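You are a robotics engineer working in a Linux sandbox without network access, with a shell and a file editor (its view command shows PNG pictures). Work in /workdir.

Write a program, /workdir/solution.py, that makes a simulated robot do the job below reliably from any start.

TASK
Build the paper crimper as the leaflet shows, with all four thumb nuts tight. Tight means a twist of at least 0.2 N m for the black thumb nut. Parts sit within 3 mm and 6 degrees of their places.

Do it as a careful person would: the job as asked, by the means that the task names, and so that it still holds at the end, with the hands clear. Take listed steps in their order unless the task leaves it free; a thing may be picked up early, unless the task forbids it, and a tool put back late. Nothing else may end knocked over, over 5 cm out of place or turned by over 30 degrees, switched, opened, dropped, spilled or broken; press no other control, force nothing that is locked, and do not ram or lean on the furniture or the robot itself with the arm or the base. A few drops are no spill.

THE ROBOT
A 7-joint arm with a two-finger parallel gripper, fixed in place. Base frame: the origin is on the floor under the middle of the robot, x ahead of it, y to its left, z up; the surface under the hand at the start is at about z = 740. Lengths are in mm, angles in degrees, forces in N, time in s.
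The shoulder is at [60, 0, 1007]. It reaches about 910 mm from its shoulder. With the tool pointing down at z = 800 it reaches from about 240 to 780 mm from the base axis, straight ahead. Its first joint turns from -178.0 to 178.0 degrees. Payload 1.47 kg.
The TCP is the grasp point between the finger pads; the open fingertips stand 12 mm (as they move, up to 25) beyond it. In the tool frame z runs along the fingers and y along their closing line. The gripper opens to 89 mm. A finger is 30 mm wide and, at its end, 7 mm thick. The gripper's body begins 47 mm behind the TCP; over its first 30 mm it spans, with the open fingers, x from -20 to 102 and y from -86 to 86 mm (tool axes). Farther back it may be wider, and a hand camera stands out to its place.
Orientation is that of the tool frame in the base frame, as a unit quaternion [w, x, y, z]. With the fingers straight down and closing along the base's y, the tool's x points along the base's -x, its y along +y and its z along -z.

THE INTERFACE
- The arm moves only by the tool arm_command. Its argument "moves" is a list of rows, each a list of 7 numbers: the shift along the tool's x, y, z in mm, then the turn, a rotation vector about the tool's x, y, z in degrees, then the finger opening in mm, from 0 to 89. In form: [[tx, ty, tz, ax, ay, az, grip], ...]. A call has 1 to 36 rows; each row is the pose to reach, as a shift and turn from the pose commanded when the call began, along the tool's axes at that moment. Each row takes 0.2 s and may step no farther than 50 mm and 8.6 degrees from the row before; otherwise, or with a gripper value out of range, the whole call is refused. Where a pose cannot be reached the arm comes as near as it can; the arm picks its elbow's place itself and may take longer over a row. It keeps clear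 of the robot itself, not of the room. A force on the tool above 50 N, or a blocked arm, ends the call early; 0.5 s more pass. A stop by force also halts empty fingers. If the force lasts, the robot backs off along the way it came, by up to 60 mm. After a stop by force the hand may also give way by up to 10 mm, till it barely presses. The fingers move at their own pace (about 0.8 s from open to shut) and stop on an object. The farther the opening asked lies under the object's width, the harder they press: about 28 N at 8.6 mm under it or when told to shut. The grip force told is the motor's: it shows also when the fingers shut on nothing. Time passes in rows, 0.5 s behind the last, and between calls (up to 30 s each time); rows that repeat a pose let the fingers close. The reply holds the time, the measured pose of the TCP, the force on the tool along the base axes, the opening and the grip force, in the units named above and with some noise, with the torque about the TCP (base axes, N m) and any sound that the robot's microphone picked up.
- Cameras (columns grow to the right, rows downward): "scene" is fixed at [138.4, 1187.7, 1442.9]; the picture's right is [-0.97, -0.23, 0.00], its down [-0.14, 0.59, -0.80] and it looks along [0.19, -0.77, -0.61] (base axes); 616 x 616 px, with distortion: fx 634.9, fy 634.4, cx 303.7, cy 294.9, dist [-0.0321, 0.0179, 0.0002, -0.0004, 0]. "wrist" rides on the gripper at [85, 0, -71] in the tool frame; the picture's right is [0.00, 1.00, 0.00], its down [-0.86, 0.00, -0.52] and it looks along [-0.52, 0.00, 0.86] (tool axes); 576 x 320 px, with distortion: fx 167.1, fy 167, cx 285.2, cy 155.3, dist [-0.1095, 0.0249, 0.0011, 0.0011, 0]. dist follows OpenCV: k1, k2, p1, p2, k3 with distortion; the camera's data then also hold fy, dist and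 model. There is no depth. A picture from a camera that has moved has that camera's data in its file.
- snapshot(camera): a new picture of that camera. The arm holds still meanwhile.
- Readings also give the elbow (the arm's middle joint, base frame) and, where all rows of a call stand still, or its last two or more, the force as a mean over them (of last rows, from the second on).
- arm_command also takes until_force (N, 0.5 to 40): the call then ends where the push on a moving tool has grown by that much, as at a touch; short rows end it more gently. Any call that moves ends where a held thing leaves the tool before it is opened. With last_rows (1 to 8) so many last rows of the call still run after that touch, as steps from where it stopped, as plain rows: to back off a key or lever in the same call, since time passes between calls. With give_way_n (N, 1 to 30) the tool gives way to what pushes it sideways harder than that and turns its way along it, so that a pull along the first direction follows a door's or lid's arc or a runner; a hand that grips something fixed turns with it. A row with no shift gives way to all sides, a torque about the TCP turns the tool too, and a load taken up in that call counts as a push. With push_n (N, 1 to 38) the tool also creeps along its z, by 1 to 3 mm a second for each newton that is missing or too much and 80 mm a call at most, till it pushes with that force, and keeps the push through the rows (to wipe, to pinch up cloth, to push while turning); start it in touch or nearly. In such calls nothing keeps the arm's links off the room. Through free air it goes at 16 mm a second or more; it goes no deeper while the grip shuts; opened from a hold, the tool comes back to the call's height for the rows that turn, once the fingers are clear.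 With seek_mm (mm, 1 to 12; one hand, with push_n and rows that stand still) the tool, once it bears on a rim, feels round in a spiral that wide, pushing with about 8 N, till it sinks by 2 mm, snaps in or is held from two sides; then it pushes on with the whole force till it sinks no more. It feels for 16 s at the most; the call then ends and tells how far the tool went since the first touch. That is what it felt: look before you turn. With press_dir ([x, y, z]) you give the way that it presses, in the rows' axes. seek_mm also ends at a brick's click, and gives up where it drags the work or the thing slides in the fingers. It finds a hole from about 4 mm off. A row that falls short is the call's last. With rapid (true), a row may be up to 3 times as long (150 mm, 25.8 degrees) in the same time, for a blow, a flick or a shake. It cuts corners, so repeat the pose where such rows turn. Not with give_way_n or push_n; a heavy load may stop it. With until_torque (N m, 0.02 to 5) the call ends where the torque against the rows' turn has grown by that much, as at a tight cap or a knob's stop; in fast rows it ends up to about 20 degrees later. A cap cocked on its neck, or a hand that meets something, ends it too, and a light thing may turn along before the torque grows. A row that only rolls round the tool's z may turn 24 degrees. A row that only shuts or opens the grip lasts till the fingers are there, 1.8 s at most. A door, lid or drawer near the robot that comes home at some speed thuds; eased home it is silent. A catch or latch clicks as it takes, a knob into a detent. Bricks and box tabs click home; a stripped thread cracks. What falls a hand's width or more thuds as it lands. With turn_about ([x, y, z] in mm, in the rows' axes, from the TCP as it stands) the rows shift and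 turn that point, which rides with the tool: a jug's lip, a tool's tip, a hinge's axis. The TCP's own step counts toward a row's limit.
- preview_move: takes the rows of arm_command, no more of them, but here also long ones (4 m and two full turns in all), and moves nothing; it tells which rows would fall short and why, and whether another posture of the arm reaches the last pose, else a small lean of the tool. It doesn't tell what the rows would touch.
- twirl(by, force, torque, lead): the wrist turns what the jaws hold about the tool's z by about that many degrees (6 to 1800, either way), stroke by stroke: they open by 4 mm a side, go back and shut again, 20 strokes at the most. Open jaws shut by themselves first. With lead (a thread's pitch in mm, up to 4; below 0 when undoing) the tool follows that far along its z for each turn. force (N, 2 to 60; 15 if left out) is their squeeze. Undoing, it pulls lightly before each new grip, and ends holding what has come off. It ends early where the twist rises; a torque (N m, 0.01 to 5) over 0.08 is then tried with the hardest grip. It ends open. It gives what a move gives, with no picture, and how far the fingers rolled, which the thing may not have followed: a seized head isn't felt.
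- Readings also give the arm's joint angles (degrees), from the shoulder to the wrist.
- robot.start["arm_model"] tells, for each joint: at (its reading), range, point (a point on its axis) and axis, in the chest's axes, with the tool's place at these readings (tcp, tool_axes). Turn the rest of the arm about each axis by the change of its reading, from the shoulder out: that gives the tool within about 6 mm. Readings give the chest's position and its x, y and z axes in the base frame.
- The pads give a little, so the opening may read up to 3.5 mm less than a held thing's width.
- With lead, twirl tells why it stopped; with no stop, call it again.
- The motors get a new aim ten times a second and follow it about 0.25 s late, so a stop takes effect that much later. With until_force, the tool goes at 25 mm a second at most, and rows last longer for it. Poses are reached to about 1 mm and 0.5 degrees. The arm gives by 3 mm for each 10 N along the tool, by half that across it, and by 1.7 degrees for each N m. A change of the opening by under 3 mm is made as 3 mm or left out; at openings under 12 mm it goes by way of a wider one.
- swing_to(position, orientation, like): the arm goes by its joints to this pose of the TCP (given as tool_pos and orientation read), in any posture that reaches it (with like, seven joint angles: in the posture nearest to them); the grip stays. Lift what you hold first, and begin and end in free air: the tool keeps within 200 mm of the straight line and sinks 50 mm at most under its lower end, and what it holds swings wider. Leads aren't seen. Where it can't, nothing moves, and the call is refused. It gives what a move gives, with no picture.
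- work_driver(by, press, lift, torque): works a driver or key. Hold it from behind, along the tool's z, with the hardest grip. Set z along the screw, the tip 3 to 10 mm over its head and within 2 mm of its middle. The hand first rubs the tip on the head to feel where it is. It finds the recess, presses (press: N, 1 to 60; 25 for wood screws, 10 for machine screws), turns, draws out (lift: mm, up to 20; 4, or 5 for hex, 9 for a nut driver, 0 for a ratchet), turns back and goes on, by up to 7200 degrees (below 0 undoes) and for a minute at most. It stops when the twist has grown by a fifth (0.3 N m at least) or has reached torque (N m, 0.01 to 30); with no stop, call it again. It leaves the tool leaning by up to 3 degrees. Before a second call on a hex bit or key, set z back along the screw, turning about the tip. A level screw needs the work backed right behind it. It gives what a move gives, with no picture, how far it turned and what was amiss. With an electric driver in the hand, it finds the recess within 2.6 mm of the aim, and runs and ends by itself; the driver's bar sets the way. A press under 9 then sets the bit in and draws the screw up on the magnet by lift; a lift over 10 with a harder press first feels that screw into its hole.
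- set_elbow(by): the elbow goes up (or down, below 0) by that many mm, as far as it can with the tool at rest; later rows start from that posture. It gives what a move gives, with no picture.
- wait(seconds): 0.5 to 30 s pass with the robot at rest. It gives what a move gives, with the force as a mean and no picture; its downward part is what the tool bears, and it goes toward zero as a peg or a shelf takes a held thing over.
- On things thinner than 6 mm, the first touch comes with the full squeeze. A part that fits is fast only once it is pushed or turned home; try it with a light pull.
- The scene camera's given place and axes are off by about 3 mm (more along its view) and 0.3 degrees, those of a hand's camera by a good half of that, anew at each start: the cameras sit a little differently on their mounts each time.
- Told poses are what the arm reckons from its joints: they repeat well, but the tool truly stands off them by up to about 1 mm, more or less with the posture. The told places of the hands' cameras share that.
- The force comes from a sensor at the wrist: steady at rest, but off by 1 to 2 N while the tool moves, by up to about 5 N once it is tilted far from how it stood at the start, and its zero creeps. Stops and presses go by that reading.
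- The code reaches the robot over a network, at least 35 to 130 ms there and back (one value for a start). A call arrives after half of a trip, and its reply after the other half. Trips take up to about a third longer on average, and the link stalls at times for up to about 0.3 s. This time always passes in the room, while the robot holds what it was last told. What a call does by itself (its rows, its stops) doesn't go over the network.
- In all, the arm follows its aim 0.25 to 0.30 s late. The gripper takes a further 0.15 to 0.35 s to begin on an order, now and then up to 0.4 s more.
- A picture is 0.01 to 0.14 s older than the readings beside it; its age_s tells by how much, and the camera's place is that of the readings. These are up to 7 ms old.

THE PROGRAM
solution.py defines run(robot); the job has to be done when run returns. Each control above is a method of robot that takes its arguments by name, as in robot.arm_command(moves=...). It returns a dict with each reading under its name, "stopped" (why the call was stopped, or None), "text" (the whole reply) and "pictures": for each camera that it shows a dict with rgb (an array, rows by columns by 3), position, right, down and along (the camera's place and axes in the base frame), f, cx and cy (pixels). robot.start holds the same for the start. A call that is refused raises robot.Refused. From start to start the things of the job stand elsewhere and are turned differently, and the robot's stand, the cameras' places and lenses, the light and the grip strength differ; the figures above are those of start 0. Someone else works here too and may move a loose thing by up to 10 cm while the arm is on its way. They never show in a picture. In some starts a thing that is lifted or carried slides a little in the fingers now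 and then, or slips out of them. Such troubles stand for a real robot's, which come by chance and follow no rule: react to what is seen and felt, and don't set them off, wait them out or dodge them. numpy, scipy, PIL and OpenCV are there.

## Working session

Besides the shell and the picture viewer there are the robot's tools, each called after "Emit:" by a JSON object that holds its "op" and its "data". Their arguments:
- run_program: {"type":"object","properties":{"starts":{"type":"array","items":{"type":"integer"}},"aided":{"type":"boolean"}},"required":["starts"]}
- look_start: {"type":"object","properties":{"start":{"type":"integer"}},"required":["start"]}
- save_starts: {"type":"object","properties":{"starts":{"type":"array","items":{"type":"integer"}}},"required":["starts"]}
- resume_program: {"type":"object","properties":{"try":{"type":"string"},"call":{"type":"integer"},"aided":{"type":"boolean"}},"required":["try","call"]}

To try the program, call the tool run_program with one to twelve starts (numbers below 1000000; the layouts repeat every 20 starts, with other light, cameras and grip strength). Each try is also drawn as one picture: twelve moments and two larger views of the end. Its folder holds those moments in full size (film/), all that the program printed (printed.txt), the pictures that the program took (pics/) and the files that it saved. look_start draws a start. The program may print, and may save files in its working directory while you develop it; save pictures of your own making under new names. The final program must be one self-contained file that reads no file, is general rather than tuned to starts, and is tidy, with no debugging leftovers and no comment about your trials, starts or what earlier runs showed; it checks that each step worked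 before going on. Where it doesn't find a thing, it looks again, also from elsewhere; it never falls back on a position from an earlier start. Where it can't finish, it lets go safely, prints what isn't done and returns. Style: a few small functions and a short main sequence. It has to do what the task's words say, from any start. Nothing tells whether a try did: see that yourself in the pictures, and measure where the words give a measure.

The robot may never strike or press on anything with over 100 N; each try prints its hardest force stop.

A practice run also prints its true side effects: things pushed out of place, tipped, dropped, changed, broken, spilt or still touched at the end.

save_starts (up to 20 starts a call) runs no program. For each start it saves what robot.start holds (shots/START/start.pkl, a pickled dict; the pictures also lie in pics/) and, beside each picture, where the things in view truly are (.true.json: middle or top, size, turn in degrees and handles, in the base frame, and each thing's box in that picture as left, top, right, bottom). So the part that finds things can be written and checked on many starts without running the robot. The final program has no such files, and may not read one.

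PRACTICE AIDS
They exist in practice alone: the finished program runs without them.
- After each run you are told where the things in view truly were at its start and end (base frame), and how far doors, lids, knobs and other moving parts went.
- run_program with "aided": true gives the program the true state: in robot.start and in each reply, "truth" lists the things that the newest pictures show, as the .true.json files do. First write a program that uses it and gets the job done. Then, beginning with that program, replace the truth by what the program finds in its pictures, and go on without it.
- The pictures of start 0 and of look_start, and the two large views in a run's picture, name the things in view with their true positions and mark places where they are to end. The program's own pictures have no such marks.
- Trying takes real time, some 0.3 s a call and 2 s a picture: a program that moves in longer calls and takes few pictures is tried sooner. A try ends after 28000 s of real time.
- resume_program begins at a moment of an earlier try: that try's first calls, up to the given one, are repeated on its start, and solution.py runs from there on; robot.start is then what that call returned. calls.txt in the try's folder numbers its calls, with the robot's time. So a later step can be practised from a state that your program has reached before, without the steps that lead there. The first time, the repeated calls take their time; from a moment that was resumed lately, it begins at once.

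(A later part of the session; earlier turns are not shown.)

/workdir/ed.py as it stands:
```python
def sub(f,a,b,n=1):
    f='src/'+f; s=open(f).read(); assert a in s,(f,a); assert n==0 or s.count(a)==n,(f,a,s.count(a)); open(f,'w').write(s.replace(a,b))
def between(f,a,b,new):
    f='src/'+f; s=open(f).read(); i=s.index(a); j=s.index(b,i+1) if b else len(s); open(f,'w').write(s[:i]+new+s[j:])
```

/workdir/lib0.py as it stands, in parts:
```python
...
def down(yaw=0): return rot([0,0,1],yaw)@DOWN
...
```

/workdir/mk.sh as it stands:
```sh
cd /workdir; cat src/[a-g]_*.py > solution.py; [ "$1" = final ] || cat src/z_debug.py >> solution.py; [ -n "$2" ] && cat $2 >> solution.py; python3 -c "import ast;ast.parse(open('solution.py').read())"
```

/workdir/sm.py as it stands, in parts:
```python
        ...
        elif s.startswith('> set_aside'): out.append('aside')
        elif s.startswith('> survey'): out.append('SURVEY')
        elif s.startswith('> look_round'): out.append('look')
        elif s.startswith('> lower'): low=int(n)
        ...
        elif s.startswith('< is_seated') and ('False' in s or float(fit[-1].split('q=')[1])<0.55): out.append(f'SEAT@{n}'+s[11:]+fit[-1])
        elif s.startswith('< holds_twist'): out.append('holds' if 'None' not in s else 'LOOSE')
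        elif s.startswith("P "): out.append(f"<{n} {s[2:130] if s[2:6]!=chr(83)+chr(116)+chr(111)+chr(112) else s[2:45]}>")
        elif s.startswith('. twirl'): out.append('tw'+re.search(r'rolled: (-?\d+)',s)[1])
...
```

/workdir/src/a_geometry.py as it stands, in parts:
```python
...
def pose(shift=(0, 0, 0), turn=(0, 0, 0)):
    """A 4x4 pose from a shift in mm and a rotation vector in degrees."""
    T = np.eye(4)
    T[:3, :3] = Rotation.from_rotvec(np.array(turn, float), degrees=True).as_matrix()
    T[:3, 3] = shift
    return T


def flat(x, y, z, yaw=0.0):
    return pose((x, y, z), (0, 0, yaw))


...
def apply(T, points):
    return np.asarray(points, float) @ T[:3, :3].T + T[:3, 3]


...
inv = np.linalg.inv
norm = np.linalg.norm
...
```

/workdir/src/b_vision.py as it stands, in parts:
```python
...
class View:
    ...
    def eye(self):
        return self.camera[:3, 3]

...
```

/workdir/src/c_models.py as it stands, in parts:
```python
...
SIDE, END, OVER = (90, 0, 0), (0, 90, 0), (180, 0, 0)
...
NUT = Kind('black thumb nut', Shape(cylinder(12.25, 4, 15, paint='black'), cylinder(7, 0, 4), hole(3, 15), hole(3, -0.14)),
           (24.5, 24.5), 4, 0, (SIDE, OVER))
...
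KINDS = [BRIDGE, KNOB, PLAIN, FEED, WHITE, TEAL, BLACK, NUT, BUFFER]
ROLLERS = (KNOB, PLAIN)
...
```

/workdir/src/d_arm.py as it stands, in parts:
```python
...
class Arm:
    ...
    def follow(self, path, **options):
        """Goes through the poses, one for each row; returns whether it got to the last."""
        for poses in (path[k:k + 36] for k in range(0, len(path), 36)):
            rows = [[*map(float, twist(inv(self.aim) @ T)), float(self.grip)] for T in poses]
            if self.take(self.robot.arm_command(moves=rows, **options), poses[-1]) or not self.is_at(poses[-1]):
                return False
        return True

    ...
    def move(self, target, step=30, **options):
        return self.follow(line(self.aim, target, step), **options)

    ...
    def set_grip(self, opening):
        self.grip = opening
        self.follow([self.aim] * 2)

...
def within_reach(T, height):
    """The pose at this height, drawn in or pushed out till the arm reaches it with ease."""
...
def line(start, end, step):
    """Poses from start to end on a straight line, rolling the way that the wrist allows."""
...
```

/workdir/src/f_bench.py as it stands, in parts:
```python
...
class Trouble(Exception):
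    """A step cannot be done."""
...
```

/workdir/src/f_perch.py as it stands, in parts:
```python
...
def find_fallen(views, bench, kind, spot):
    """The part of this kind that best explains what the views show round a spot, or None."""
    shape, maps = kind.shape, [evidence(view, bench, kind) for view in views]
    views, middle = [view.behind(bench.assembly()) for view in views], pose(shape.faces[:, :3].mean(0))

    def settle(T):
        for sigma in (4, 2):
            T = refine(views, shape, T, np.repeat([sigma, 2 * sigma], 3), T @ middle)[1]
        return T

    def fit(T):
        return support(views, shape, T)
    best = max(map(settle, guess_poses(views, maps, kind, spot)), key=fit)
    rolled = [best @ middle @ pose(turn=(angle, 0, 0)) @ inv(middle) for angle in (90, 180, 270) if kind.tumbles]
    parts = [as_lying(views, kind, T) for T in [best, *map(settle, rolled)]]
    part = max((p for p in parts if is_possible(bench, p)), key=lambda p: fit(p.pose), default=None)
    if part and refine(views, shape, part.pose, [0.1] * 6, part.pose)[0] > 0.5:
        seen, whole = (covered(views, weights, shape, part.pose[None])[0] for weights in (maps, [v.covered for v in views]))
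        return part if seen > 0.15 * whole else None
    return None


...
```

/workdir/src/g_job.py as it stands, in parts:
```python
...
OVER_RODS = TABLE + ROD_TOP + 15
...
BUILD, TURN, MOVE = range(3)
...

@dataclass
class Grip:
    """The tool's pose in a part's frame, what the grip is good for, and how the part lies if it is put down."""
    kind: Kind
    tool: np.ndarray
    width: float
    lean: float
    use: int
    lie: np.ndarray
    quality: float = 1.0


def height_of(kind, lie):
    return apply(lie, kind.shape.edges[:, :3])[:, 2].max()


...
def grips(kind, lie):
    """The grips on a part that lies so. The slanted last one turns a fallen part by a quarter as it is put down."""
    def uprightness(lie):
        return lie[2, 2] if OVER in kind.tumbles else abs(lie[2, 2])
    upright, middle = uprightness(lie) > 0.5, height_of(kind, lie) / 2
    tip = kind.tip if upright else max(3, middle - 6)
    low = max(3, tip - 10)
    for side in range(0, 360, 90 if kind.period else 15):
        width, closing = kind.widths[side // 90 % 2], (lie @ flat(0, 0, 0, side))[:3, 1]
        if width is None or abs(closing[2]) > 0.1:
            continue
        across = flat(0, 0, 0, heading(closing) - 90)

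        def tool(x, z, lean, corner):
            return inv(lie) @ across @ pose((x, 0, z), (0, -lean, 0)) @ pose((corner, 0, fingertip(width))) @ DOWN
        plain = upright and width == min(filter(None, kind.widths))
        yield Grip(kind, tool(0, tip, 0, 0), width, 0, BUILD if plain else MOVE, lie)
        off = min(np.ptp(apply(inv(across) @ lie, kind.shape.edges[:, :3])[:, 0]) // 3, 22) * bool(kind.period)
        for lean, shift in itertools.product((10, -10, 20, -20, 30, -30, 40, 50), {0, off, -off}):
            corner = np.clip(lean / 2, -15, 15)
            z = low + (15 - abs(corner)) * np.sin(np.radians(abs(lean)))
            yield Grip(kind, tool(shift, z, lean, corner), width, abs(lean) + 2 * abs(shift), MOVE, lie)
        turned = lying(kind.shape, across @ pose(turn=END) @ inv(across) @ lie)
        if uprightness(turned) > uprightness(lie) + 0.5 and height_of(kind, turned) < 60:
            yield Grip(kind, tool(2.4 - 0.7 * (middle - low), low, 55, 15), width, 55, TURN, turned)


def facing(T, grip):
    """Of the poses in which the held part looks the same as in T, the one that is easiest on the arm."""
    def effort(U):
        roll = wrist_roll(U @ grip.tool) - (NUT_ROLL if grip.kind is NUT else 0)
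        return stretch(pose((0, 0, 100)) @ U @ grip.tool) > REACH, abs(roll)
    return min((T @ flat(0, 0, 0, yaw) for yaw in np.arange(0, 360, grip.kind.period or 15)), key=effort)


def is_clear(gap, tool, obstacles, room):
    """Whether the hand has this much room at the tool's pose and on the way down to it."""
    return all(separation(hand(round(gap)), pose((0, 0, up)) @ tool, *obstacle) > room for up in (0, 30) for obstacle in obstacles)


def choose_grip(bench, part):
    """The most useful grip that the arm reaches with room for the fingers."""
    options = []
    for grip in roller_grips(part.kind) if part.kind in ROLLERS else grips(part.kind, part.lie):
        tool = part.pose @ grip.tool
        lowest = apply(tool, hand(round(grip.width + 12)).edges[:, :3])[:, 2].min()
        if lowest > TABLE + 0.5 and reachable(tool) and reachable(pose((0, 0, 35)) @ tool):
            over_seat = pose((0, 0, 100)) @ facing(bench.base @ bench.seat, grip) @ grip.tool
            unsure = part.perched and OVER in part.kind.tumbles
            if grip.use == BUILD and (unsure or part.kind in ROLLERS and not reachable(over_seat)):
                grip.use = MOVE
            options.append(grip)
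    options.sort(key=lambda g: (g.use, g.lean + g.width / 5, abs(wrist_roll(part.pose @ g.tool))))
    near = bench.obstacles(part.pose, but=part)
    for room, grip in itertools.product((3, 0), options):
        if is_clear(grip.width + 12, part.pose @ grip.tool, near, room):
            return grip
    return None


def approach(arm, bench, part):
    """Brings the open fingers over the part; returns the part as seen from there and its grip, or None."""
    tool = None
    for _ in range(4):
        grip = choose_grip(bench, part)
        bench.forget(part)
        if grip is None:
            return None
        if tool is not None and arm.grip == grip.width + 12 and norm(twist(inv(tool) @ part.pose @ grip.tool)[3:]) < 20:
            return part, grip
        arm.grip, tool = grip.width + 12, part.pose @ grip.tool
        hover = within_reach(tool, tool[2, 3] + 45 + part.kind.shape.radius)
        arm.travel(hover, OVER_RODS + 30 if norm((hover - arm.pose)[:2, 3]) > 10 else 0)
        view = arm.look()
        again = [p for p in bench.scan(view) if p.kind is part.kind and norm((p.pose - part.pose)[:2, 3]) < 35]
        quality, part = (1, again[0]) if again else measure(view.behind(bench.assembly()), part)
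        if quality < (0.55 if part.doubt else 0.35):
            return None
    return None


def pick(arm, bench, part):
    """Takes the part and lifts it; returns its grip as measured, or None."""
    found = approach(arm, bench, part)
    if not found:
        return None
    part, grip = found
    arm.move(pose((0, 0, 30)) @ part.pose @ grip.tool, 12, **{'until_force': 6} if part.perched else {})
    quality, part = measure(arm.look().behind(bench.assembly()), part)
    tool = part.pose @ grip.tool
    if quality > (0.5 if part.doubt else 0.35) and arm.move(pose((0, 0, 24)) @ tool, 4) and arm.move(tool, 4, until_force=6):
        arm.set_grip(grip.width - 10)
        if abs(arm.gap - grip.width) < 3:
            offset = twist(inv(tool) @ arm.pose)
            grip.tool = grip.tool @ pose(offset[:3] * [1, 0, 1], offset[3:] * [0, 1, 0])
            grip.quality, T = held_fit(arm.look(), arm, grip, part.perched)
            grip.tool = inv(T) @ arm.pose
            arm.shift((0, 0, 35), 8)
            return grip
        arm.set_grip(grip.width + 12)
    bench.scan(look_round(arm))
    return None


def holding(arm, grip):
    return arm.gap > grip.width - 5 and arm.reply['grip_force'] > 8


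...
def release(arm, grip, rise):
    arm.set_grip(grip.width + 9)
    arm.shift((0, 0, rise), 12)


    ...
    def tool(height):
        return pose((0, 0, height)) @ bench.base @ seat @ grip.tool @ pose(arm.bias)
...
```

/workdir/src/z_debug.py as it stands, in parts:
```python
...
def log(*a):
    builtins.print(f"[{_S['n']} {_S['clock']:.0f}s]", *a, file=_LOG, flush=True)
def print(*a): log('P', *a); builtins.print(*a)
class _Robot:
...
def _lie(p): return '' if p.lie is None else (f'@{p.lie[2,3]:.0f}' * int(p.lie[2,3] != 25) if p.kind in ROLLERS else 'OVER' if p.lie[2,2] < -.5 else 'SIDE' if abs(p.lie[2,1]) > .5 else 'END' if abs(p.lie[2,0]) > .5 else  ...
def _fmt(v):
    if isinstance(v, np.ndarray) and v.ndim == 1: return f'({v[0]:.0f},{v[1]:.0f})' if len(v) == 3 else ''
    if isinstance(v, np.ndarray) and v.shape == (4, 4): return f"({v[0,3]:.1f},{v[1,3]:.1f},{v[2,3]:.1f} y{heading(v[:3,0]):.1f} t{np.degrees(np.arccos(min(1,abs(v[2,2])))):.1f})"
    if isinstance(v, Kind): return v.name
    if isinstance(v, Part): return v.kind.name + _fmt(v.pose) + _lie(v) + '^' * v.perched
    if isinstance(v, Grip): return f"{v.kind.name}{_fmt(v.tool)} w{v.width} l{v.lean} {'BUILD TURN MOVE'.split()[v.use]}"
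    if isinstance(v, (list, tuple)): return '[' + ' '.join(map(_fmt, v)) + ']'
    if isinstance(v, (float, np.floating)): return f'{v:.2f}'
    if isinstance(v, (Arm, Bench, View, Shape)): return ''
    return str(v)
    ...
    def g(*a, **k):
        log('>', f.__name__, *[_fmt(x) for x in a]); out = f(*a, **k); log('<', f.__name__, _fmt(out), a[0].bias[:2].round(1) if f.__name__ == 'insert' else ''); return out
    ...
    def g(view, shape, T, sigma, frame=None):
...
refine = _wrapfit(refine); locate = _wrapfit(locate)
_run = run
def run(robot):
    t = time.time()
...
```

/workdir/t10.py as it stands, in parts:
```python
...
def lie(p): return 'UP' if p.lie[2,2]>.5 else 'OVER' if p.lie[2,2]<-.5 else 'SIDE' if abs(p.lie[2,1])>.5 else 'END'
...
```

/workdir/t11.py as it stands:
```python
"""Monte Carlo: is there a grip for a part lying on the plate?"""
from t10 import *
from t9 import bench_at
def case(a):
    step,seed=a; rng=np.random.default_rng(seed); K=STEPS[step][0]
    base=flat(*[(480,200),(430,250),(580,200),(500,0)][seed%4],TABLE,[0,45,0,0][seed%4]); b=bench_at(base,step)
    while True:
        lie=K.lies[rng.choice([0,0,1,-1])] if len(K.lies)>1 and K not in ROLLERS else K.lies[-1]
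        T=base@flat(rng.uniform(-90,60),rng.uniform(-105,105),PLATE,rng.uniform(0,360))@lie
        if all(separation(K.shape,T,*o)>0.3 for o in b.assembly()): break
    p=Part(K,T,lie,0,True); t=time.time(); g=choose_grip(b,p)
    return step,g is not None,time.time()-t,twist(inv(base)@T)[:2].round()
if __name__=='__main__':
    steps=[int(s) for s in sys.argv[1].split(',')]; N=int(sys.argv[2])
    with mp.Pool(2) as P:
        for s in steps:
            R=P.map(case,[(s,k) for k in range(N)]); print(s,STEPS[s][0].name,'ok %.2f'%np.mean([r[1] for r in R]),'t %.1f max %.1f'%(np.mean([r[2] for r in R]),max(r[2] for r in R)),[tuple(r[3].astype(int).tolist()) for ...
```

```bash
cd /workdir; python3 - <<'E'
from ed import *
between('g_job.py','@dataclass\nclass Grip','def height_of','''@dataclass
class Grip:
    """The tool's pose in a part's frame, how awkward the grip is, what it is good for, and how the part lies if it is
    put down. The opening is that of the fingers on their way down, the quality that of the fit once it is held."""
    kind: Kind
    tool: np.ndarray
    width: float
    cost: float
    use: int
    lie: np.ndarray
    opening: float = 89
    quality: float = 1.0


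''')
between('g_job.py','        off = min(np.ptp','        turned = lying','''        off = min(np.ptp(apply(inv(across) @ lie, kind.shape.edges[:, :3])[:, 0]) // 3, 22) * bool(kind.period)
        for lean, shift, corner in itertools.product((0, 10, -10, 20, -20, 30, -30, 40, 50), {0, off, -off}, (12, 0, -9)):
            z = low + (15 - corner) * np.sin(np.radians(abs(lean)))
            if z < 2 * middle - 3 and (shift or lean or corner):
                yield Grip(kind, tool(shift, z, lean, np.copysign(1, lean) * corner), width,
                           abs(lean) + 2 * abs(shift) + z, MOVE, lie)
''')
sub('g_job.py','g.lean + g.width / 5','g.cost + g.width / 5')
sub('g_job.py','''    for room, grip in itertools.product((3, 0), options):
        if is_clear(grip.width + 12, part.pose @ grip.tool, near, room):
            return grip
''','''    for (room, slack), grip in itertools.product([(3, 12), (0, 12), (0, 6)], options):
        if is_clear(grip.width + slack, part.pose @ grip.tool, near, room):
            return replace(grip, opening=grip.width + slack)
''')
sub('g_job.py','arm.grip == grip.width + 12 and','arm.grip == grip.opening and')
sub('g_job.py','arm.grip, tool = grip.width + 12, part','arm.grip, tool = grip.opening, part')
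sub('g_job.py','        arm.set_grip(grip.width + 12)\n','        arm.set_grip(grip.opening)\n')
sub('f_perch.py','seen > 0.15 * whole','seen > 0.3 * whole')
sub('z_debug.py','l{v.lean}','l{v.cost:.0f} o{v.opening}')
E
sed -i 's/g.lean/g.cost/' t10.py; OMP_NUM_THREADS=1 timeout 560 python3 t11.py 0,1,2,3,8,10,15 30
```

```text
0 black side block ok 1.00 t 0.3 max 1.5 []
1 black side block ok 0.97 t 0.3 max 4.3 [(-32, -10)]
2 knob roller ok 1.00 t 0.2 max 0.4 []
3 white side block ok 1.00 t 0.2 max 1.7 []
8 feed block ok 1.00 t 0.4 max 5.1 []
10 yellow buffer ok 0.73 t 1.5 max 11.0 [(11, 95), (-51, 57), (38, 59), (65, -36), (-36, 43), (46, -41), (-29, -90), (49, 68)]
15 black thumb nut ok 0.83 t 2.3 max 13.2 [(-48, -51), (-36, 43), (46, -41), (-49, -42), (49, 68)]
```

```bash
cd /workdir; python3 - <<'E'
from ed import *
sub('g_job.py','''    for side in range(0, 360, 90 if kind.period else 15):
        width, closing = kind.widths[side // 90 % 2], (lie @ flat(0, 0, 0, side))[:3, 1]
''','''    ways = [(kind.widths[side // 90 % 2], (lie @ flat(0, 0, 0, side))[:3, 1]) for side in range(0, 360, 90 if kind.period else 15)]
    for width, closing in ways + [(round(height_of(kind, np.eye(4))), sign * lie[:3, 2]) for sign in (1, -1)]:
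''')
E
grep -n "def grips" -A 30 src/g_job.py; OMP_NUM_THREADS=1 timeout 560 python3 t11.py 10,15 30; python3 - <<'E'
from pic import *
for K in KINDS:
    if K not in ROLLERS: print(K.name, round(height_of(K,np.eye(4))), [[(g.width,g.use) for g in grips(K,l) if g.use==TURN] for l in K.lies])
E
```

```text
39:def grips(kind, lie):
40-    """The grips on a part that lies so. The slanted last one turns a fallen part by a quarter as it is put down."""
41-    def uprightness(lie):
42-        return lie[2, 2] if OVER in kind.tumbles else abs(lie[2, 2])
43-    upright, middle = uprightness(lie) > 0.5, height_of(kind, lie) / 2
44-    tip = kind.tip if upright else max(3, middle - 6)
45-    low = max(3, tip - 10)
46-    ways = [(kind.widths[side // 90 % 2], (lie @ flat(0, 0, 0, side))[:3, 1]) for side in range(0, 360, 90 if kind.period else 15)]
47-    for width, closing in ways + [(round(height_of(kind, np.eye(4))), sign * lie[:3, 2]) for sign in (1, -1)]:
48-        if width is None or abs(closing[2]) > 0.1:
49-            continue
50-        across = flat(0, 0, 0, heading(closing) - 90)
51-
52-        def tool(x, z, lean, corner):
53-            return inv(lie) @ across @ pose((x, 0, z), (0, -lean, 0)) @ pose((corner, 0, fingertip(width))) @ DOWN
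54-        plain = upright and width == min(filter(None, kind.widths))
55-        yield Grip(kind, tool(0, tip, 0, 0), width, 0, BUILD if plain else MOVE, lie)
56-        off = min(np.ptp(apply(inv(across) @ lie, kind.shape.edges[:, :3])[:, 0]) // 3, 22) * bool(kind.period)
57-        for lean, shift, corner in itertools.product((0, 10, -10, 20, -20, 30, -30, 40, 50), {0, off, -off}, (12, 0, -9)):
58-            z = low + (15 - corner) * np.sin(np.radians(abs(lean)))
59-            if z < 2 * middle - 3 and (shift or lean or corner):
60-                yield Grip(kind, tool(shift, z, lean, np.copysign(1, lean) * corner), width,
61-                           abs(lean) + 2 * abs(shift) + z, MOVE, lie)
62-        turned = lying(kind.shape, across @ pose(turn=END) @ inv(across) @ lie)
63-        if uprightness(turned) > uprightness(lie) + 0.5 and height_of(kind, turned) < 60:
64-            yield Grip(kind, tool(2.4 - 0.7 * (middle - low), low, 55, 15), width, 55, TURN, turned)
65-
66-
67-def facing(T, grip):
68-    """Of the poses in which the held part looks the same as in T, the one that is easiest on the arm."""
69-    def effort(U):
10 yellow buffer ok 0.80 t 1.6 max 9.7 [(-51, 57), (38, 59), (65, -36), (-36, 43), (46, -41), (-29, -90)]
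15 black thumb nut ok 0.87 t 2.4 max 14.7 [(-48, -51), (-36, 43), (46, -41), (-49, -42)]
crimper bridge 9 [[]]
feed block 45 [[], [(70, 1)], [(52, 1)], [(70, 1), (70, 1)]]
white side block 31 [[], [(74, 1), (74, 1)], [(22, 1), (22, 1)]]
teal side block 28 [[], [(74, 1)], [(22, 1)], [(74, 1), (74, 1)]]
black side block 26 [[], [(74, 1)], [(22, 1)], [(74, 1), (74, 1)]]
black thumb nut 15 [[], [(24.5, 1)], [(24.5, 1), (24.5, 1), (24.5, 1), (24.5, 1), (24.5, 1), (24.5, 1), (24.5, 1), (24.5, 1), (24.5, 1), (24.5, 1), (24.5, 1), (24.5, 1), (24.5, 1), (24.5, 1), (24.5, 1), (24.5, 1), (24.5, 1), (24.5, 1), (24.5, 1), (24.5, 1), (24.5, 1), (24.5, 1), (24.5, 1), (24.5, 1)]]
yellow buffer 14 [[], [(18, 1), (18, 1)]]
```

```bash
cd /workdir; cat > src/x_drop.py <<'E'

# DEV: let parts fall on purpose, and stop before the screwing
_rng = np.random.default_rng(); _DROPS = set(_rng.choice(16, 7, replace=False, p=np.r_[[1.] * 10, [.6] * 4, 1.3, 1.7] / 15.4).tolist()); log('P drops', sorted(_DROPS))
_insert = insert
def insert(arm, bench, grip):
    n = len(bench.built)
    if n not in _DROPS or not holding(arm, grip): return _insert(arm, bench, grip)
    _DROPS.discard(n)
    hanging = arm.pose[2, 3] - apply(arm.pose @ inv(grip.tool), grip.kind.shape.edges[:, :3])[:, 2].min()
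    end = facing(bench.base @ bench.seat, grip) @ grip.tool; h = OVER_RODS + 15 + hanging
    path = [within_reach(T, h) for T in line(within_reach(arm.aim, h), within_reach(end, h), 35)]
    back = min(int(_rng.choice([0, 1, 2, 3, 4, 6, 8, 30])), len(path) - 1)
    arm.follow(line(arm.aim, within_reach(arm.aim, h), 25))
    if back == 0:
        arm.follow(path); arm.move(pose(np.r_[_rng.normal(0, 2, 2), 0]) @ arm.aim); arm.set_grip(grip.width + 8)
    else:
        k = len(path) - back - 1
        if k: arm.follow(path[:k])
        arm.grip = grip.width + 8; arm.follow(path[k:k + 4] + [path[min(k + 3, len(path) - 1)]])
    arm.set_grip(grip.width - 10); log('P DROP', n, grip.kind.name, back)
    return False
def screw(arm, home):
    release(arm, next(grips(NUT, np.eye(4))), 40); raise Trouble('DEV END')
_build = build
def build(arm, bench, kind):
    if not _DROPS or max(_DROPS) < len(bench.built): raise Trouble('DEV END')
    return _build(arm, bench, kind)
def print(*a): log('P', *a); builtins.print(str(a[0])[:60])
E
python3 - <<'E'
from ed import *
sub('z_debug.py','_run = run\n','''_ff = find_fallen
def find_fallen(views, bench, kind, spot):
    p = _ff(views, bench, kind, spot); mid = kind.shape.faces[:, :3].mean(0)
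    tr = [(t['centre'], t.get('tilt')) for t in _S.get('truth') or [] if t['name'] == kind.name and norm(np.array(t['centre'][:2]) - spot[:2]) < 170 and all(norm(apply(bench.base @ b.pose if b in bench.built else b.pose, b.kind.shape.faces[:, :3].mean(0)) - t['centre']) > 12 for b in bench.built + bench.loose)]
    log('P FIND', 'base' if norm(spot - bench.base[:3, 3]) < 5 else spot[:2].round().astype(int).tolist(), p and f"{apply(p.pose, mid).round().astype(int).tolist()}{_lie(p)}{'^' * p.perched}t{np.degrees(np.arccos(np.clip(p.pose[2, 2], -1, 1))):.0f}", *(['true', *[f'{np.round(c).astype(int).tolist()}t{t}' for c, t in tr]] if tr else []))
    pickle.dump((bench.base, bench.leaflet, [(KINDS.index(b.kind), b.pose) for b in bench.built], [(KINDS.index(b.kind), b.pose) for b in bench.loose], tr, bench.table, [(KINDS.index(k), T) for k, T in bench.rests.items()], spot), open(f"perch{_S['n']}.pkl", 'wb'))
    return p
_run = run
''')
s=open('sm.py').read()
s=s.replace("s.startswith('> survey')","s.startswith('> scan_table')").replace("elif s.startswith('> look_round'): out.append('look')","elif s.startswith('> recover'): out.append('rec')").replace("""r' l(-?[\\d.]+) (\\w+)'""","""r' l(-?[\\d.]+) o[\\d.]+ (\\w+)'""").replace("elif s.startswith('< holds_twist'): out.append('holds' if 'None' not in s else 'LOOSE')","elif s.startswith('< choose_grip None'): out.append('NOGRIP')")
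s=s.replace("s[2:130]","s[2:130].replace(', ',',')")
open('sm.py','w').write(s)
E
bash mk.sh dbg src/x_drop.py
```

```text
(no output)
```

Emit:
{"op": "run_program", "data": {"starts": [60,61,62,63,64,65,66,68,69,70], "aided": true}}

```text
start 60: the program ran to its end; ended at 1843 s after 1057 calls; force stops 0; side effects: crimp idler was dropped, not set down; crimp bridge was dropped, not set down; crimp top1 was dropped, not set down; crimp drive was dropped, not set down; picture: runs/024_start60/film.png
truly, at the start (base frame, mm): black side block middle [582.0, 413.0, 753.0], turned 11.0 degrees; black side block middle [417.0, 115.0, 753.0], turned -152.0 degrees; white side block middle [396.0, 656.0, 755.0], turned -86.0 degrees; white side block middle [337.0, 100.0, 755.0], turned 43.0 degrees; teal side block middle [362.0, 570.0, 754.0], turned -80.0 degrees; teal side block middle [330.0, 172.0, 754.0], turned -73.0 degrees; knob roller middle [484.0, 89.0, 765.0], turned -90.0 degrees; plain roller middle [486.0, 600.0, 765.0], turned -90.0 degrees; crimper bridge middle [242.0, 372.0, 744.0], turned -86.0 degrees; yellow buffer middle [380.0, 502.0, 747.0], turned -77.0 degrees; yellow buffer middle [534.0, 615.0, 747.0], turned -118.0 degrees; yellow buffer middle [238.0, 46.0, 747.0], turned -96.0 degrees; yellow buffer middle [620.0, -48.0, 747.0], turned -87.0 degrees; feed block middle [285.0, 684.0, 762.0], turned 55.0 degrees; feed block middle [310.0, -34.0, 762.0], turned -127.0 degrees; black thumb nut middle [368.0, 784.0, 747.0], turned -56.0 degrees
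truly, at the end (base frame, mm): black side block middle [430.0, 282.0, 767.0], turned -90.0 degrees; black side block middle [429.0, 418.0, 767.0], turned -89.0 degrees; white side block middle [429.0, 418.0, 795.0], turned -90.0 degrees; white side block middle [430.0, 282.0, 795.0], turned 90.0 degrees; teal side block middle [430.0, 418.0, 825.0], turned -90.0 degrees; teal side block middle [430.0, 282.0, 825.0], turned -89.0 degrees; knob roller middle [430.0, 339.0, 780.0], turned -90.0 degrees; plain roller middle [429.0, 350.0, 811.0], turned -90.0 degrees; crimper bridge middle [429.0, 350.0, 857.0], turned -90.0 degrees; yellow buffer middle [404.0, 282.0, 846.0], turned -65.0 degrees; yellow buffer middle [404.0, 418.0, 846.0], turned -147.0 degrees; yellow buffer middle [456.0, 418.0, 846.0], turned -23.0 degrees; feed block middle [484.0, 350.0, 776.0], turned -90.0 degrees; feed block middle [376.0, 350.0, 776.0], turned -90.0 degrees; black thumb nut middle [368.0, 784.0, 747.0], turned -56.0 degrees; black thumb nut middle [404.0, 282.0, 875.0], turned 97.0 degrees
Stopped: DEV END. Not done: black thumb nut, black thumb nut

start 61: the program ran to its end; ended at 1949 s after 1095 calls; force stops 0; side effects: crimp nut0 on the floor; crimp bridge was dropped, not set down; crimp top1 was dropped, not set down; crimp foot1 was dropped, not set down; crimp feed0 was dropped, not set down; crimp middle1 was dropped, not set down; picture: runs/024_start61/film.png
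truly, at the start (base frame, mm): black side block middle [470.0, 150.0, 753.0], turned 142.0 degrees; black side block middle [441.0, -404.0, 753.0], turned 103.0 degrees; white side block middle [372.0, 192.0, 755.0], turned 1.0 degrees; white side block middle [341.0, -202.0, 755.0], turned 122.0 degrees; teal side block middle [472.0, 36.0, 754.0], turned 4.0 degrees; teal side block middle [437.0, -309.0, 754.0], turned -69.0 degrees; knob roller middle [584.0, -411.0, 765.0], turned -90.0 degrees; plain roller middle [586.0, 100.0, 765.0], turned -90.0 degrees; crimper bridge middle [323.0, -334.0, 744.0], turned -91.0 degrees; yellow buffer middle [418.0, 280.0, 747.0], turned 72.0 degrees; yellow buffer middle [676.0, -113.0, 747.0], turned 90.0 degrees; yellow buffer middle [415.0, 67.0, 747.0], turned 61.0 degrees; yellow buffer middle [679.0, -256.0, 747.0], turned 144.0 degrees; feed block middle [355.0, -104.0, 762.0], turned 103.0 degrees; feed block middle [412.0, -598.0, 762.0], turned 151.0 degrees; black thumb nut middle [327.0, 68.0, 747.0], turned 42.0 degrees
truly, at the end (base frame, mm): black side block middle [530.0, -217.0, 767.0], turned 90.0 degrees; black side block middle [529.0, -81.0, 767.0], turned 90.0 degrees; white side block middle [529.0, -82.0, 795.0], turned -89.0 degrees; white side block middle [530.0, -219.0, 795.0], turned 90.0 degrees; teal side block middle [531.0, -82.0, 825.0], turned -90.0 degrees; teal side block middle [530.0, -219.0, 825.0], turned 90.0 degrees; knob roller middle [530.0, -161.0, 780.0], turned -89.0 degrees; plain roller middle [530.0, -150.0, 811.0], turned 90.0 degrees; crimper bridge middle [530.0, -150.0, 857.0], turned -90.0 degrees; yellow buffer middle [504.0, -218.0, 846.0], turned 81.0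 degrees; yellow buffer middle [504.0, -82.0, 846.0], turned 31.0 degrees; yellow buffer middle [556.0, -218.0, 846.0], turned 151.0 degrees; feed block middle [584.0, -150.0, 776.0], turned 90.0 degrees; feed block middle [476.0, -150.0, 776.0], turned -90.0 degrees; black thumb nut middle [504.0, -218.0, 875.0], turned 113.0 degrees; black thumb nut middle [652.0, -536.0, 747.0], turned -15.0 degrees
Stopped: DEV END. Not done: black thumb nut, black thumb nut

start 62: the program ran to its end; ended at 2837 s after 1608 calls; force stops 0; side effects: none; picture: runs/024_start62/film.png
truly, at the start (base frame, mm): black side block middle [164.0, 486.0, 753.0], turned 9.0 degrees; black side block middle [838.0, 102.0, 753.0], turned 8.0 degrees; white side block middle [117.0, 684.0, 755.0], turned -45.0 degrees; white side block middle [819.0, 316.0, 755.0], turned -87.0 degrees; teal side block middle [303.0, 284.0, 754.0], turned -160.0 degrees; teal side block middle [586.0, 90.0, 754.0], turned 15.0 degrees; knob roller middle [704.0, 193.0, 765.0], turned -45.0 degrees; plain roller middle [344.0, 556.0, 765.0], turned -45.0 degrees; crimper bridge middle [415.0, 194.0, 744.0], turned -45.0 degrees; yellow buffer middle [341.0, 486.0, 747.0], turned 2.0 degrees; yellow buffer middle [196.0, 327.0, 747.0], turned -145.0 degrees; yellow buffer middle [328.0, 169.0, 747.0], turned -7.0 degrees; yellow buffer middle [529.0, 2.0, 747.0], turned -42.0 degrees; feed block middle [298.0, 410.0, 762.0], turned -124.0 degrees; feed block middle [736.0, -70.0, 762.0], turned 102.0 degrees; black thumb nut middle [197.0, 384.0, 747.0], turned 50.0 degrees
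truly, at the end (base frame, mm): black side block middle [529.0, 292.0, 767.0], turned -45.0 degrees; black side block middle [432.0, 388.0, 767.0], turned 135.0 degrees; white side block middle [529.0, 291.0, 795.0], turned 135.0 degrees; white side block middle [841.0, 311.0, 755.0], turned -73.0 degrees; teal side block middle [303.0, 284.0, 754.0], turned -160.0 degrees; teal side block middle [586.0, 90.0, 754.0], turned 15.0 degrees; knob roller middle [488.0, 332.0, 780.0], turned -45.0 degrees; plain roller middle [344.0, 556.0, 765.0], turned -45.0 degrees; crimper bridge middle [415.0, 194.0, 744.0], turned -45.0 degrees; yellow buffer middle [341.0, 486.0, 747.0], turned 2.0 degrees; yellow buffer middle [328.0, 169.0, 747.0], turned -7.0 degrees; yellow buffer middle [529.0, 2.0, 747.0], turned -42.0 degrees; feed block middle [298.0, 410.0, 762.0], turned -124.0 degrees; feed block middle [736.0, -70.0, 762.0], turned 102.0 degrees; black thumb nut middle [197.0, 384.0, 747.0], turned 50.0 degrees; black thumb nut middle [446.0, 572.0, 747.0], turned -46.0 degrees
Stopped: a white side block could not be built in. Not done:

start 63: the program ran to its end; ended at 2044 s after 1239 calls; force stops 0; side effects: none; picture: runs/024_start63/film.png
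truly, at the start (base frame, mm): black side block middle [247.0, 357.0, 753.0], turned -5.0 degrees; black side block middle [467.0, -166.0, 753.0], turned -145.0 degrees; white side block middle [469.0, 578.0, 755.0], turned -81.0 degrees; white side block middle [619.0, -213.0, 755.0], turned 110.0 degrees; teal side block middle [335.0, 598.0, 754.0], turned 168.0 degrees; teal side block middle [326.0, -123.0, 754.0], turned 176.0 degrees; knob roller middle [534.0, -61.0, 765.0], turned -90.0 degrees; plain roller middle [536.0, 450.0, 765.0], turned -90.0 degrees; crimper bridge middle [298.0, 180.0, 744.0], turned 101.0 degrees; yellow buffer middle [313.0, 393.0, 747.0], turned -36.0 degrees; yellow buffer middle [402.0, 392.0, 747.0], turned 7.0 degrees; yellow buffer middle [369.0, -35.0, 747.0], turned -89.0 degrees; yellow buffer middle [612.0, 81.0, 747.0], turned -153.0 degrees; feed block middle [450.0, 699.0, 762.0], turned 81.0 degrees; feed block middle [651.0, -56.0, 762.0], turned -18.0 degrees; black thumb nut middle [315.0, 442.0, 747.0], turned -87.0 degrees
truly, at the end (base frame, mm): black side block middle [480.0, 132.0, 767.0], turned -90.0 degrees; black side block middle [480.0, 268.0, 767.0], turned -90.0 degrees; white side block middle [429.0, 500.0, 777.0], turned 120.0 degrees; white side block middle [480.0, 133.0, 795.0], turned 90.0 degrees; teal side block middle [335.0, 598.0, 754.0], turned 168.0 degrees; teal side block middle [326.0, -123.0, 754.0], turned 176.0 degrees; knob roller middle [480.0, 191.0, 780.0], turned -90.0 degrees; plain roller middle [536.0, 450.0, 765.0], turned -90.0 degrees; crimper bridge middle [298.0, 180.0, 744.0], turned 101.0 degrees; yellow buffer middle [313.0, 393.0, 747.0], turned -36.0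 degrees; yellow buffer middle [402.0, 392.0, 747.0], turned 7.0 degrees; yellow buffer middle [369.0, -35.0, 747.0], turned -89.0 degrees; yellow buffer middle [612.0, 81.0, 747.0], turned -153.0 degrees; feed block middle [450.0, 699.0, 762.0], turned 81.0 degrees; feed block middle [651.0, -56.0, 762.0], turned -18.0 degrees; black thumb nut middle [315.0, 442.0, 747.0], turned -87.0 degrees
Stopped: a white side block could not be built in. Not done:

start 64: the program ran to its end; ended at 1929 s after 1087 calls; force stops 0; side effects: none; picture: runs/024_start64/film.png
truly, at the start (base frame, mm): black side block middle [630.0, 454.0, 753.0], turned 171.0 degrees; black side block middle [289.0, -42.0, 753.0], turned -4.0 degrees; white side block middle [290.0, 407.0, 755.0], turned -20.0 degrees; white side block middle [439.0, -141.0, 755.0], turned -45.0 degrees; teal side block middle [299.0, 548.0, 754.0], turned -119.0 degrees; teal side block middle [337.0, -124.0, 754.0], turned -6.0 degrees; knob roller middle [534.0, -161.0, 765.0], turned -90.0 degrees; plain roller middle [536.0, 350.0, 765.0], turned -90.0 degrees; crimper bridge middle [302.0, 198.0, 744.0], turned 97.0 degrees; yellow buffer middle [393.0, 258.0, 747.0], turned -146.0 degrees; yellow buffer middle [394.0, 522.0, 747.0], turned 136.0 degrees; yellow buffer middle [627.0, 58.0, 747.0], turned 169.0 degrees; yellow buffer middle [626.0, -23.0, 747.0], turned -91.0 degrees; feed block middle [442.0, 397.0, 762.0], turned -162.0 degrees; feed block middle [394.0, -349.0, 762.0], turned -15.0 degrees; black thumb nut middle [629.0, 197.0, 747.0], turned 150.0 degrees
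truly, at the end (base frame, mm): black side block middle [481.0, 31.0, 767.0], turned 90.0 degrees; black side block middle [481.0, 168.0, 767.0], turned -90.0 degrees; white side block middle [480.0, 168.0, 795.0], turned -90.0 degrees; white side block middle [480.0, 32.0, 795.0], turned -90.0 degrees; teal side block middle [480.0, 168.0, 825.0], turned 90.0 degrees; teal side block middle [480.0, 32.0, 825.0], turned 90.0 degrees; knob roller middle [481.0, 91.0, 780.0], turned -90.0 degrees; plain roller middle [480.0, 99.0, 811.0], turned -90.0 degrees; crimper bridge middle [480.0, 99.0, 857.0], turned -90.0 degrees; yellow buffer middle [454.0, 32.0, 846.0], turned 168.0 degrees; yellow buffer middle [506.0, 168.0, 846.0], turned 99.0 degrees; yellow buffer middle [506.0, 32.0, 846.0], turned 157.0 degrees; yellow buffer middle [454.0, 168.0, 846.0], turned 53.0 degrees; feed block middle [535.0, 100.0, 776.0], turned 90.0 degrees; feed block middle [427.0, 100.0, 776.0], turned 90.0 degrees; black thumb nut middle [629.0, 197.0, 747.0], turned 150.0 degrees
Stopped: DEV END. Not done: black thumb nut, black thumb nut

start 65: the program ran to its end; ended at 1594 s after 997 calls; force stops 0; side effects: none; picture: runs/024_start65/film.png
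truly, at the start (base frame, mm): black side block middle [708.0, 125.0, 753.0], turned 176.0 degrees; black side block middle [541.0, -242.0, 753.0], turned -175.0 degrees; white side block middle [498.0, 499.0, 755.0], turned -25.0 degrees; white side block middle [711.0, -147.0, 755.0], turned 146.0 degrees; teal side block middle [521.0, 409.0, 754.0], turned 106.0 degrees; teal side block middle [535.0, 29.0, 754.0], turned 163.0 degrees; knob roller middle [634.0, -61.0, 765.0], turned -90.0 degrees; plain roller middle [636.0, 450.0, 765.0], turned -90.0 degrees; crimper bridge middle [418.0, 130.0, 744.0], turned -81.0 degrees; yellow buffer middle [440.0, 403.0, 747.0], turned -77.0 degrees; yellow buffer middle [415.0, 293.0, 747.0], turned -177.0 degrees; yellow buffer middle [471.0, 17.0, 747.0], turned -73.0 degrees; yellow buffer middle [449.0, -134.0, 747.0], turned 96.0 degrees; feed block middle [422.0, 635.0, 762.0], turned -46.0 degrees; feed block middle [550.0, -90.0, 762.0], turned -152.0 degrees; black thumb nut middle [471.0, 348.0, 747.0], turned -134.0 degrees
truly, at the end (base frame, mm): black side block middle [581.0, 132.0, 767.0], turned 91.0 degrees; black side block middle [579.0, 268.0, 767.0], turned -89.0 degrees; white side block middle [580.0, 131.0, 795.0], turned -90.0 degrees; white side block middle [580.0, 268.0, 795.0], turned -89.0 degrees; teal side block middle [521.0, 409.0, 754.0], turned 106.0 degrees; teal side block middle [535.0, 29.0, 754.0], turned 163.0 degrees; knob roller middle [580.0, 189.0, 780.0], turned -90.0 degrees; plain roller middle [584.0, 201.0, 814.0], turned -86.0 degrees; crimper bridge middle [418.0, 130.0, 744.0], turned -81.0 degrees; yellow buffer middle [440.0, 403.0, 747.0], turned -77.0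 degrees; yellow buffer middle [415.0, 293.0, 747.0], turned -177.0 degrees; yellow buffer middle [471.0, 17.0, 747.0], turned -73.0 degrees; yellow buffer middle [449.0, -134.0, 747.0], turned 96.0 degrees; feed block middle [422.0, 635.0, 762.0], turned -46.0 degrees; feed block middle [550.0, -90.0, 762.0], turned -152.0 degrees; black thumb nut middle [471.0, 348.0, 747.0], turned -134.0 degrees
Stopped: a plain roller could not be built in. Not done: pla

start 66: the program ran to its end; ended at 2771 s after 1580 calls; force stops 0; side effects: none; picture: runs/024_start66/film.png
truly, at the start (base frame, mm): black side block middle [196.0, 355.0, 753.0], turned -108.0 degrees; black side block middle [801.0, 280.0, 753.0], turned -39.0 degrees; white side block middle [308.0, 476.0, 755.0], turned -60.0 degrees; white side block middle [600.0, -53.0, 755.0], turned 69.0 degrees; teal side block middle [154.0, 463.0, 754.0], turned 99.0 degrees; teal side block middle [587.0, 106.0, 754.0], turned -112.0 degrees; knob roller middle [704.0, 193.0, 765.0], turned -45.0 degrees; plain roller middle [344.0, 556.0, 765.0], turned -45.0 degrees; crimper bridge middle [363.0, 221.0, 744.0], turned -45.0 degrees; yellow buffer middle [262.0, 234.0, 747.0], turned 101.0 degrees; yellow buffer middle [272.0, 312.0, 747.0], turned -167.0 degrees; yellow buffer middle [529.0, 30.0, 747.0], turned 107.0 degrees; feed block middle [242.0, 677.0, 762.0], turned 67.0 degrees; feed block middle [701.0, -33.0, 762.0], turned 102.0 degrees; black thumb nut middle [248.0, 419.0, 747.0], turned -128.0 degrees; black thumb nut middle [433.0, 574.0, 747.0], turned -95.0 degrees
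truly, at the end (base frame, mm): black side block middle [530.0, 291.0, 767.0], turned -45.0 degrees; black side block middle [432.0, 388.0, 767.0], turned -45.0 degrees; white side block middle [145.0, 569.0, 755.0], turned -60.0 degrees; white side block middle [528.0, 292.0, 795.0], turned 135.0 degrees; teal side block middle [154.0, 463.0, 754.0], turned 99.0 degrees; teal side block middle [587.0, 106.0, 754.0], turned -112.0 degrees; knob roller middle [489.0, 332.0, 780.0], turned -45.0 degrees; plain roller middle [344.0, 556.0, 765.0], turned -45.0 degrees; crimper bridge middle [363.0, 221.0, 744.0], turned -45.0 degrees; yellow buffer middle [784.0, -53.0, 747.0], turned 14.0 degrees; yellow buffer middle [529.0, 30.0, 747.0], turned 107.0 degrees; feed block middle [242.0, 677.0, 762.0], turned 67.0 degrees; feed block middle [701.0, -33.0, 762.0], turned 102.0 degrees; black thumb nut middle [433.0, 574.0, 747.0], turned -95.0 degrees; black thumb nut middle [658.0, 65.0, 747.0], turned 89.0 degrees; black thumb nut middle [477.0, 153.0, 747.0], turned -46.0 degrees
Stopped: a white side block could not be built in. Not done:

start 68: the program ran to its end; ended at 3741 s after 2003 calls; force stops 0; side effects: none; picture: runs/024_start68/film.png
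truly, at the start (base frame, mm): black side block middle [443.0, 570.0, 753.0], turned 5.0 degrees; black side block middle [333.0, 13.0, 753.0], turned -159.0 degrees; white side block middle [462.0, 431.0, 755.0], turned -81.0 degrees; white side block middle [554.0, -159.0, 755.0], turned -48.0 degrees; teal side block middle [352.0, 512.0, 754.0], turned 136.0 degrees; teal side block middle [474.0, -4.0, 754.0], turned -127.0 degrees; knob roller middle [584.0, -11.0, 765.0], turned -90.0 degrees; plain roller middle [586.0, 500.0, 765.0], turned -90.0 degrees; crimper bridge middle [357.0, 274.0, 744.0], turned -100.0 degrees; yellow buffer middle [643.0, 415.0, 747.0], turned 153.0 degrees; yellow buffer middle [379.0, 581.0, 747.0], turned -74.0 degrees; yellow buffer middle [408.0, -223.0, 747.0], turned 71.0 degrees; yellow buffer middle [715.0, -65.0, 747.0], turned 176.0 degrees; feed block middle [478.0, 749.0, 762.0], turned -57.0 degrees; feed block middle [412.0, -100.0, 762.0], turned -52.0 degrees; black thumb nut middle [342.0, 410.0, 747.0], turned -7.0 degrees
truly, at the end (base frame, mm): black side block middle [530.0, 182.0, 767.0], turned -90.0 degrees; black side block middle [530.0, 318.0, 767.0], turned -90.0 degrees; white side block middle [531.0, 183.0, 795.0], turned -90.0 degrees; white side block middle [530.0, 318.0, 795.0], turned -90.0 degrees; teal side block middle [530.0, 319.0, 825.0], turned 90.0 degrees; teal side block middle [530.0, 182.0, 825.0], turned -90.0 degrees; knob roller middle [530.0, 239.0, 780.0], turned -90.0 degrees; plain roller middle [531.0, 249.0, 811.0], turned -90.0 degrees; crimper bridge middle [357.0, 274.0, 744.0], turned -100.0 degrees; yellow buffer middle [643.0, 415.0, 747.0], turned 153.0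 degrees; yellow buffer middle [379.0, 581.0, 747.0], turned -74.0 degrees; yellow buffer middle [408.0, -223.0, 747.0], turned 71.0 degrees; yellow buffer middle [715.0, -65.0, 747.0], turned 176.0 degrees; feed block middle [536.0, 389.0, 775.0], turned -17.0 degrees; feed block middle [585.0, 251.0, 776.0], turned -90.0 degrees; black thumb nut middle [342.0, 410.0, 747.0], turned -7.0 degrees
Stopped: a feed block could not be built in. Not done: feed

start 69: the program ran to its end; ended at 1804 s after 1081 calls; force stops 0; side effects: crimp foot0 was dropped, not set down; crimp bridge was dropped, not set down; crimp middle0 was dropped, not set down; crimp middle1 was dropped, not set down; crimp drive was dropped, not set down; picture: runs/024_start69/film.png
truly, at the start (base frame, mm): black side block middle [387.0, 291.0, 753.0], turned -179.0 degrees; black side block middle [422.0, -303.0, 753.0], turned 34.0 degrees; white side block middle [537.0, 548.0, 755.0], turned 70.0 degrees; white side block middle [421.0, -68.0, 755.0], turned -104.0 degrees; teal side block middle [452.0, 488.0, 754.0], turned 159.0 degrees; teal side block middle [478.0, -129.0, 754.0], turned -90.0 degrees; knob roller middle [584.0, -111.0, 765.0], turned -90.0 degrees; plain roller middle [586.0, 400.0, 765.0], turned -90.0 degrees; crimper bridge middle [362.0, 157.0, 744.0], turned -88.0 degrees; yellow buffer middle [417.0, 376.0, 747.0], turned 137.0 degrees; yellow buffer middle [396.0, 426.0, 747.0], turned -110.0 degrees; yellow buffer middle [354.0, -25.0, 747.0], turned -8.0 degrees; yellow buffer middle [678.0, 12.0, 747.0], turned -102.0 degrees; feed block middle [362.0, 580.0, 762.0], turned 104.0 degrees; feed block middle [570.0, -289.0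, 762.0], turned 140.0 degrees; black thumb nut middle [672.0, 170.0, 747.0], turned 150.0 degrees
truly, at the end (base frame, mm): black side block middle [529.0, 82.0, 767.0], turned -91.0 degrees; black side block middle [530.0, 218.0, 767.0], turned 90.0 degrees; white side block middle [530.0, 218.0, 795.0], turned 90.0 degrees; white side block middle [530.0, 81.0, 795.0], turned 90.0 degrees; teal side block middle [530.0, 217.0, 825.0], turned 90.0 degrees; teal side block middle [529.0, 81.0, 825.0], turned -90.0 degrees; knob roller middle [530.0, 138.0, 780.0], turned -90.0 degrees; plain roller middle [529.0, 150.0, 811.0], turned -90.0 degrees; crimper bridge middle [531.0, 149.0, 857.0], turned -90.0 degrees; yellow buffer middle [505.0, 217.0, 846.0], turned 111.0 degrees; yellow buffer middle [556.0, 217.0, 846.0], turned -127.0 degrees; yellow buffer middle [504.0, 81.0, 846.0], turned 14.0 degrees; feed block middle [585.0, 149.0, 776.0], turned -90.0 degrees; feed block middle [475.0, 149.0, 776.0], turned 90.0 degrees; black thumb nut middle [504.0, 82.0, 875.0], turned 6.0 degrees; black thumb nut middle [516.0, 399.0, 747.0], turned -165.0 degrees
Stopped: DEV END. Not done: black thumb nut, black thumb nut

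start 70: the program ran to its end; ended at 3482 s after 2122 calls; force stops 0; side effects: crimp feed1 was dropped, not set down; crimp idler was dropped, not set down; crimp foot0 was dropped, not set down; crimp top0 was dropped, not set down; picture: runs/024_start70/film.png
truly, at the start (base frame, mm): black side block middle [459.0, 468.0, 753.0], turned 97.0 degrees; black side block middle [389.0, -284.0, 753.0], turned 6.0 degrees; white side block middle [423.0, 379.0, 755.0], turned 151.0 degrees; white side block middle [392.0, -193.0, 755.0], turned -139.0 degrees; teal side block middle [662.0, 382.0, 754.0], turned -125.0 degrees; teal side block middle [331.0, -359.0, 754.0], turned 9.0 degrees; knob roller middle [584.0, -211.0, 765.0], turned -90.0 degrees; plain roller middle [586.0, 300.0, 765.0], turned -90.0 degrees; crimper bridge middle [355.0, 72.0, 744.0], turned -94.0 degrees; yellow buffer middle [679.0, -34.0, 747.0], turned -156.0 degrees; yellow buffer middle [321.0, 405.0, 747.0], turned 67.0 degrees; yellow buffer middle [429.0, -119.0, 747.0], turned 158.0 degrees; yellow buffer middle [740.0, -177.0, 747.0], turned 83.0 degrees; feed block middle [393.0, 223.0, 762.0], turned 19.0 degrees; feed block middle [508.0, -452.0, 762.0], turned 9.0 degrees; black thumb nut middle [650.0, 287.0, 747.0], turned 65.0 degrees
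truly, at the end (base frame, mm): black side block middle [531.0, -18.0, 767.0], turned 91.0 degrees; black side block middle [530.0, 117.0, 767.0], turned 90.0 degrees; white side block middle [529.0, 118.0, 795.0], turned 90.0 degrees; white side block middle [531.0, -18.0, 795.0], turned -89.0 degrees; teal side block middle [531.0, -18.0, 825.0], turned -90.0 degrees; teal side block middle [530.0, 118.0, 825.0], turned 90.0 degrees; knob roller middle [531.0, 40.0, 780.0], turned -89.0 degrees; plain roller middle [530.0, 51.0, 811.0], turned 90.0 degrees; crimper bridge middle [355.0, 72.0, 744.0], turned -94.0 degrees; yellow buffer middle [556.0, -18.0, 846.0], turned -118.0 degrees; yellow buffer middle [504.0, -18.0, 846.0], turned 16.0 degrees; yellow buffer middle [504.0, 117.0, 846.0], turned 125.0 degrees; feed block middle [584.0, 50.0, 776.0], turned -90.0 degrees; feed block middle [475.0, 50.0, 776.0], turned 90.0 degrees; black thumb nut middle [715.0, 344.0, 747.0], turned -101.0 degrees; black thumb nut middle [497.0, 413.0, 747.0], turned -164.0 degrees
Stopped: a yellow buffer could not be built in. Not done: ye
```

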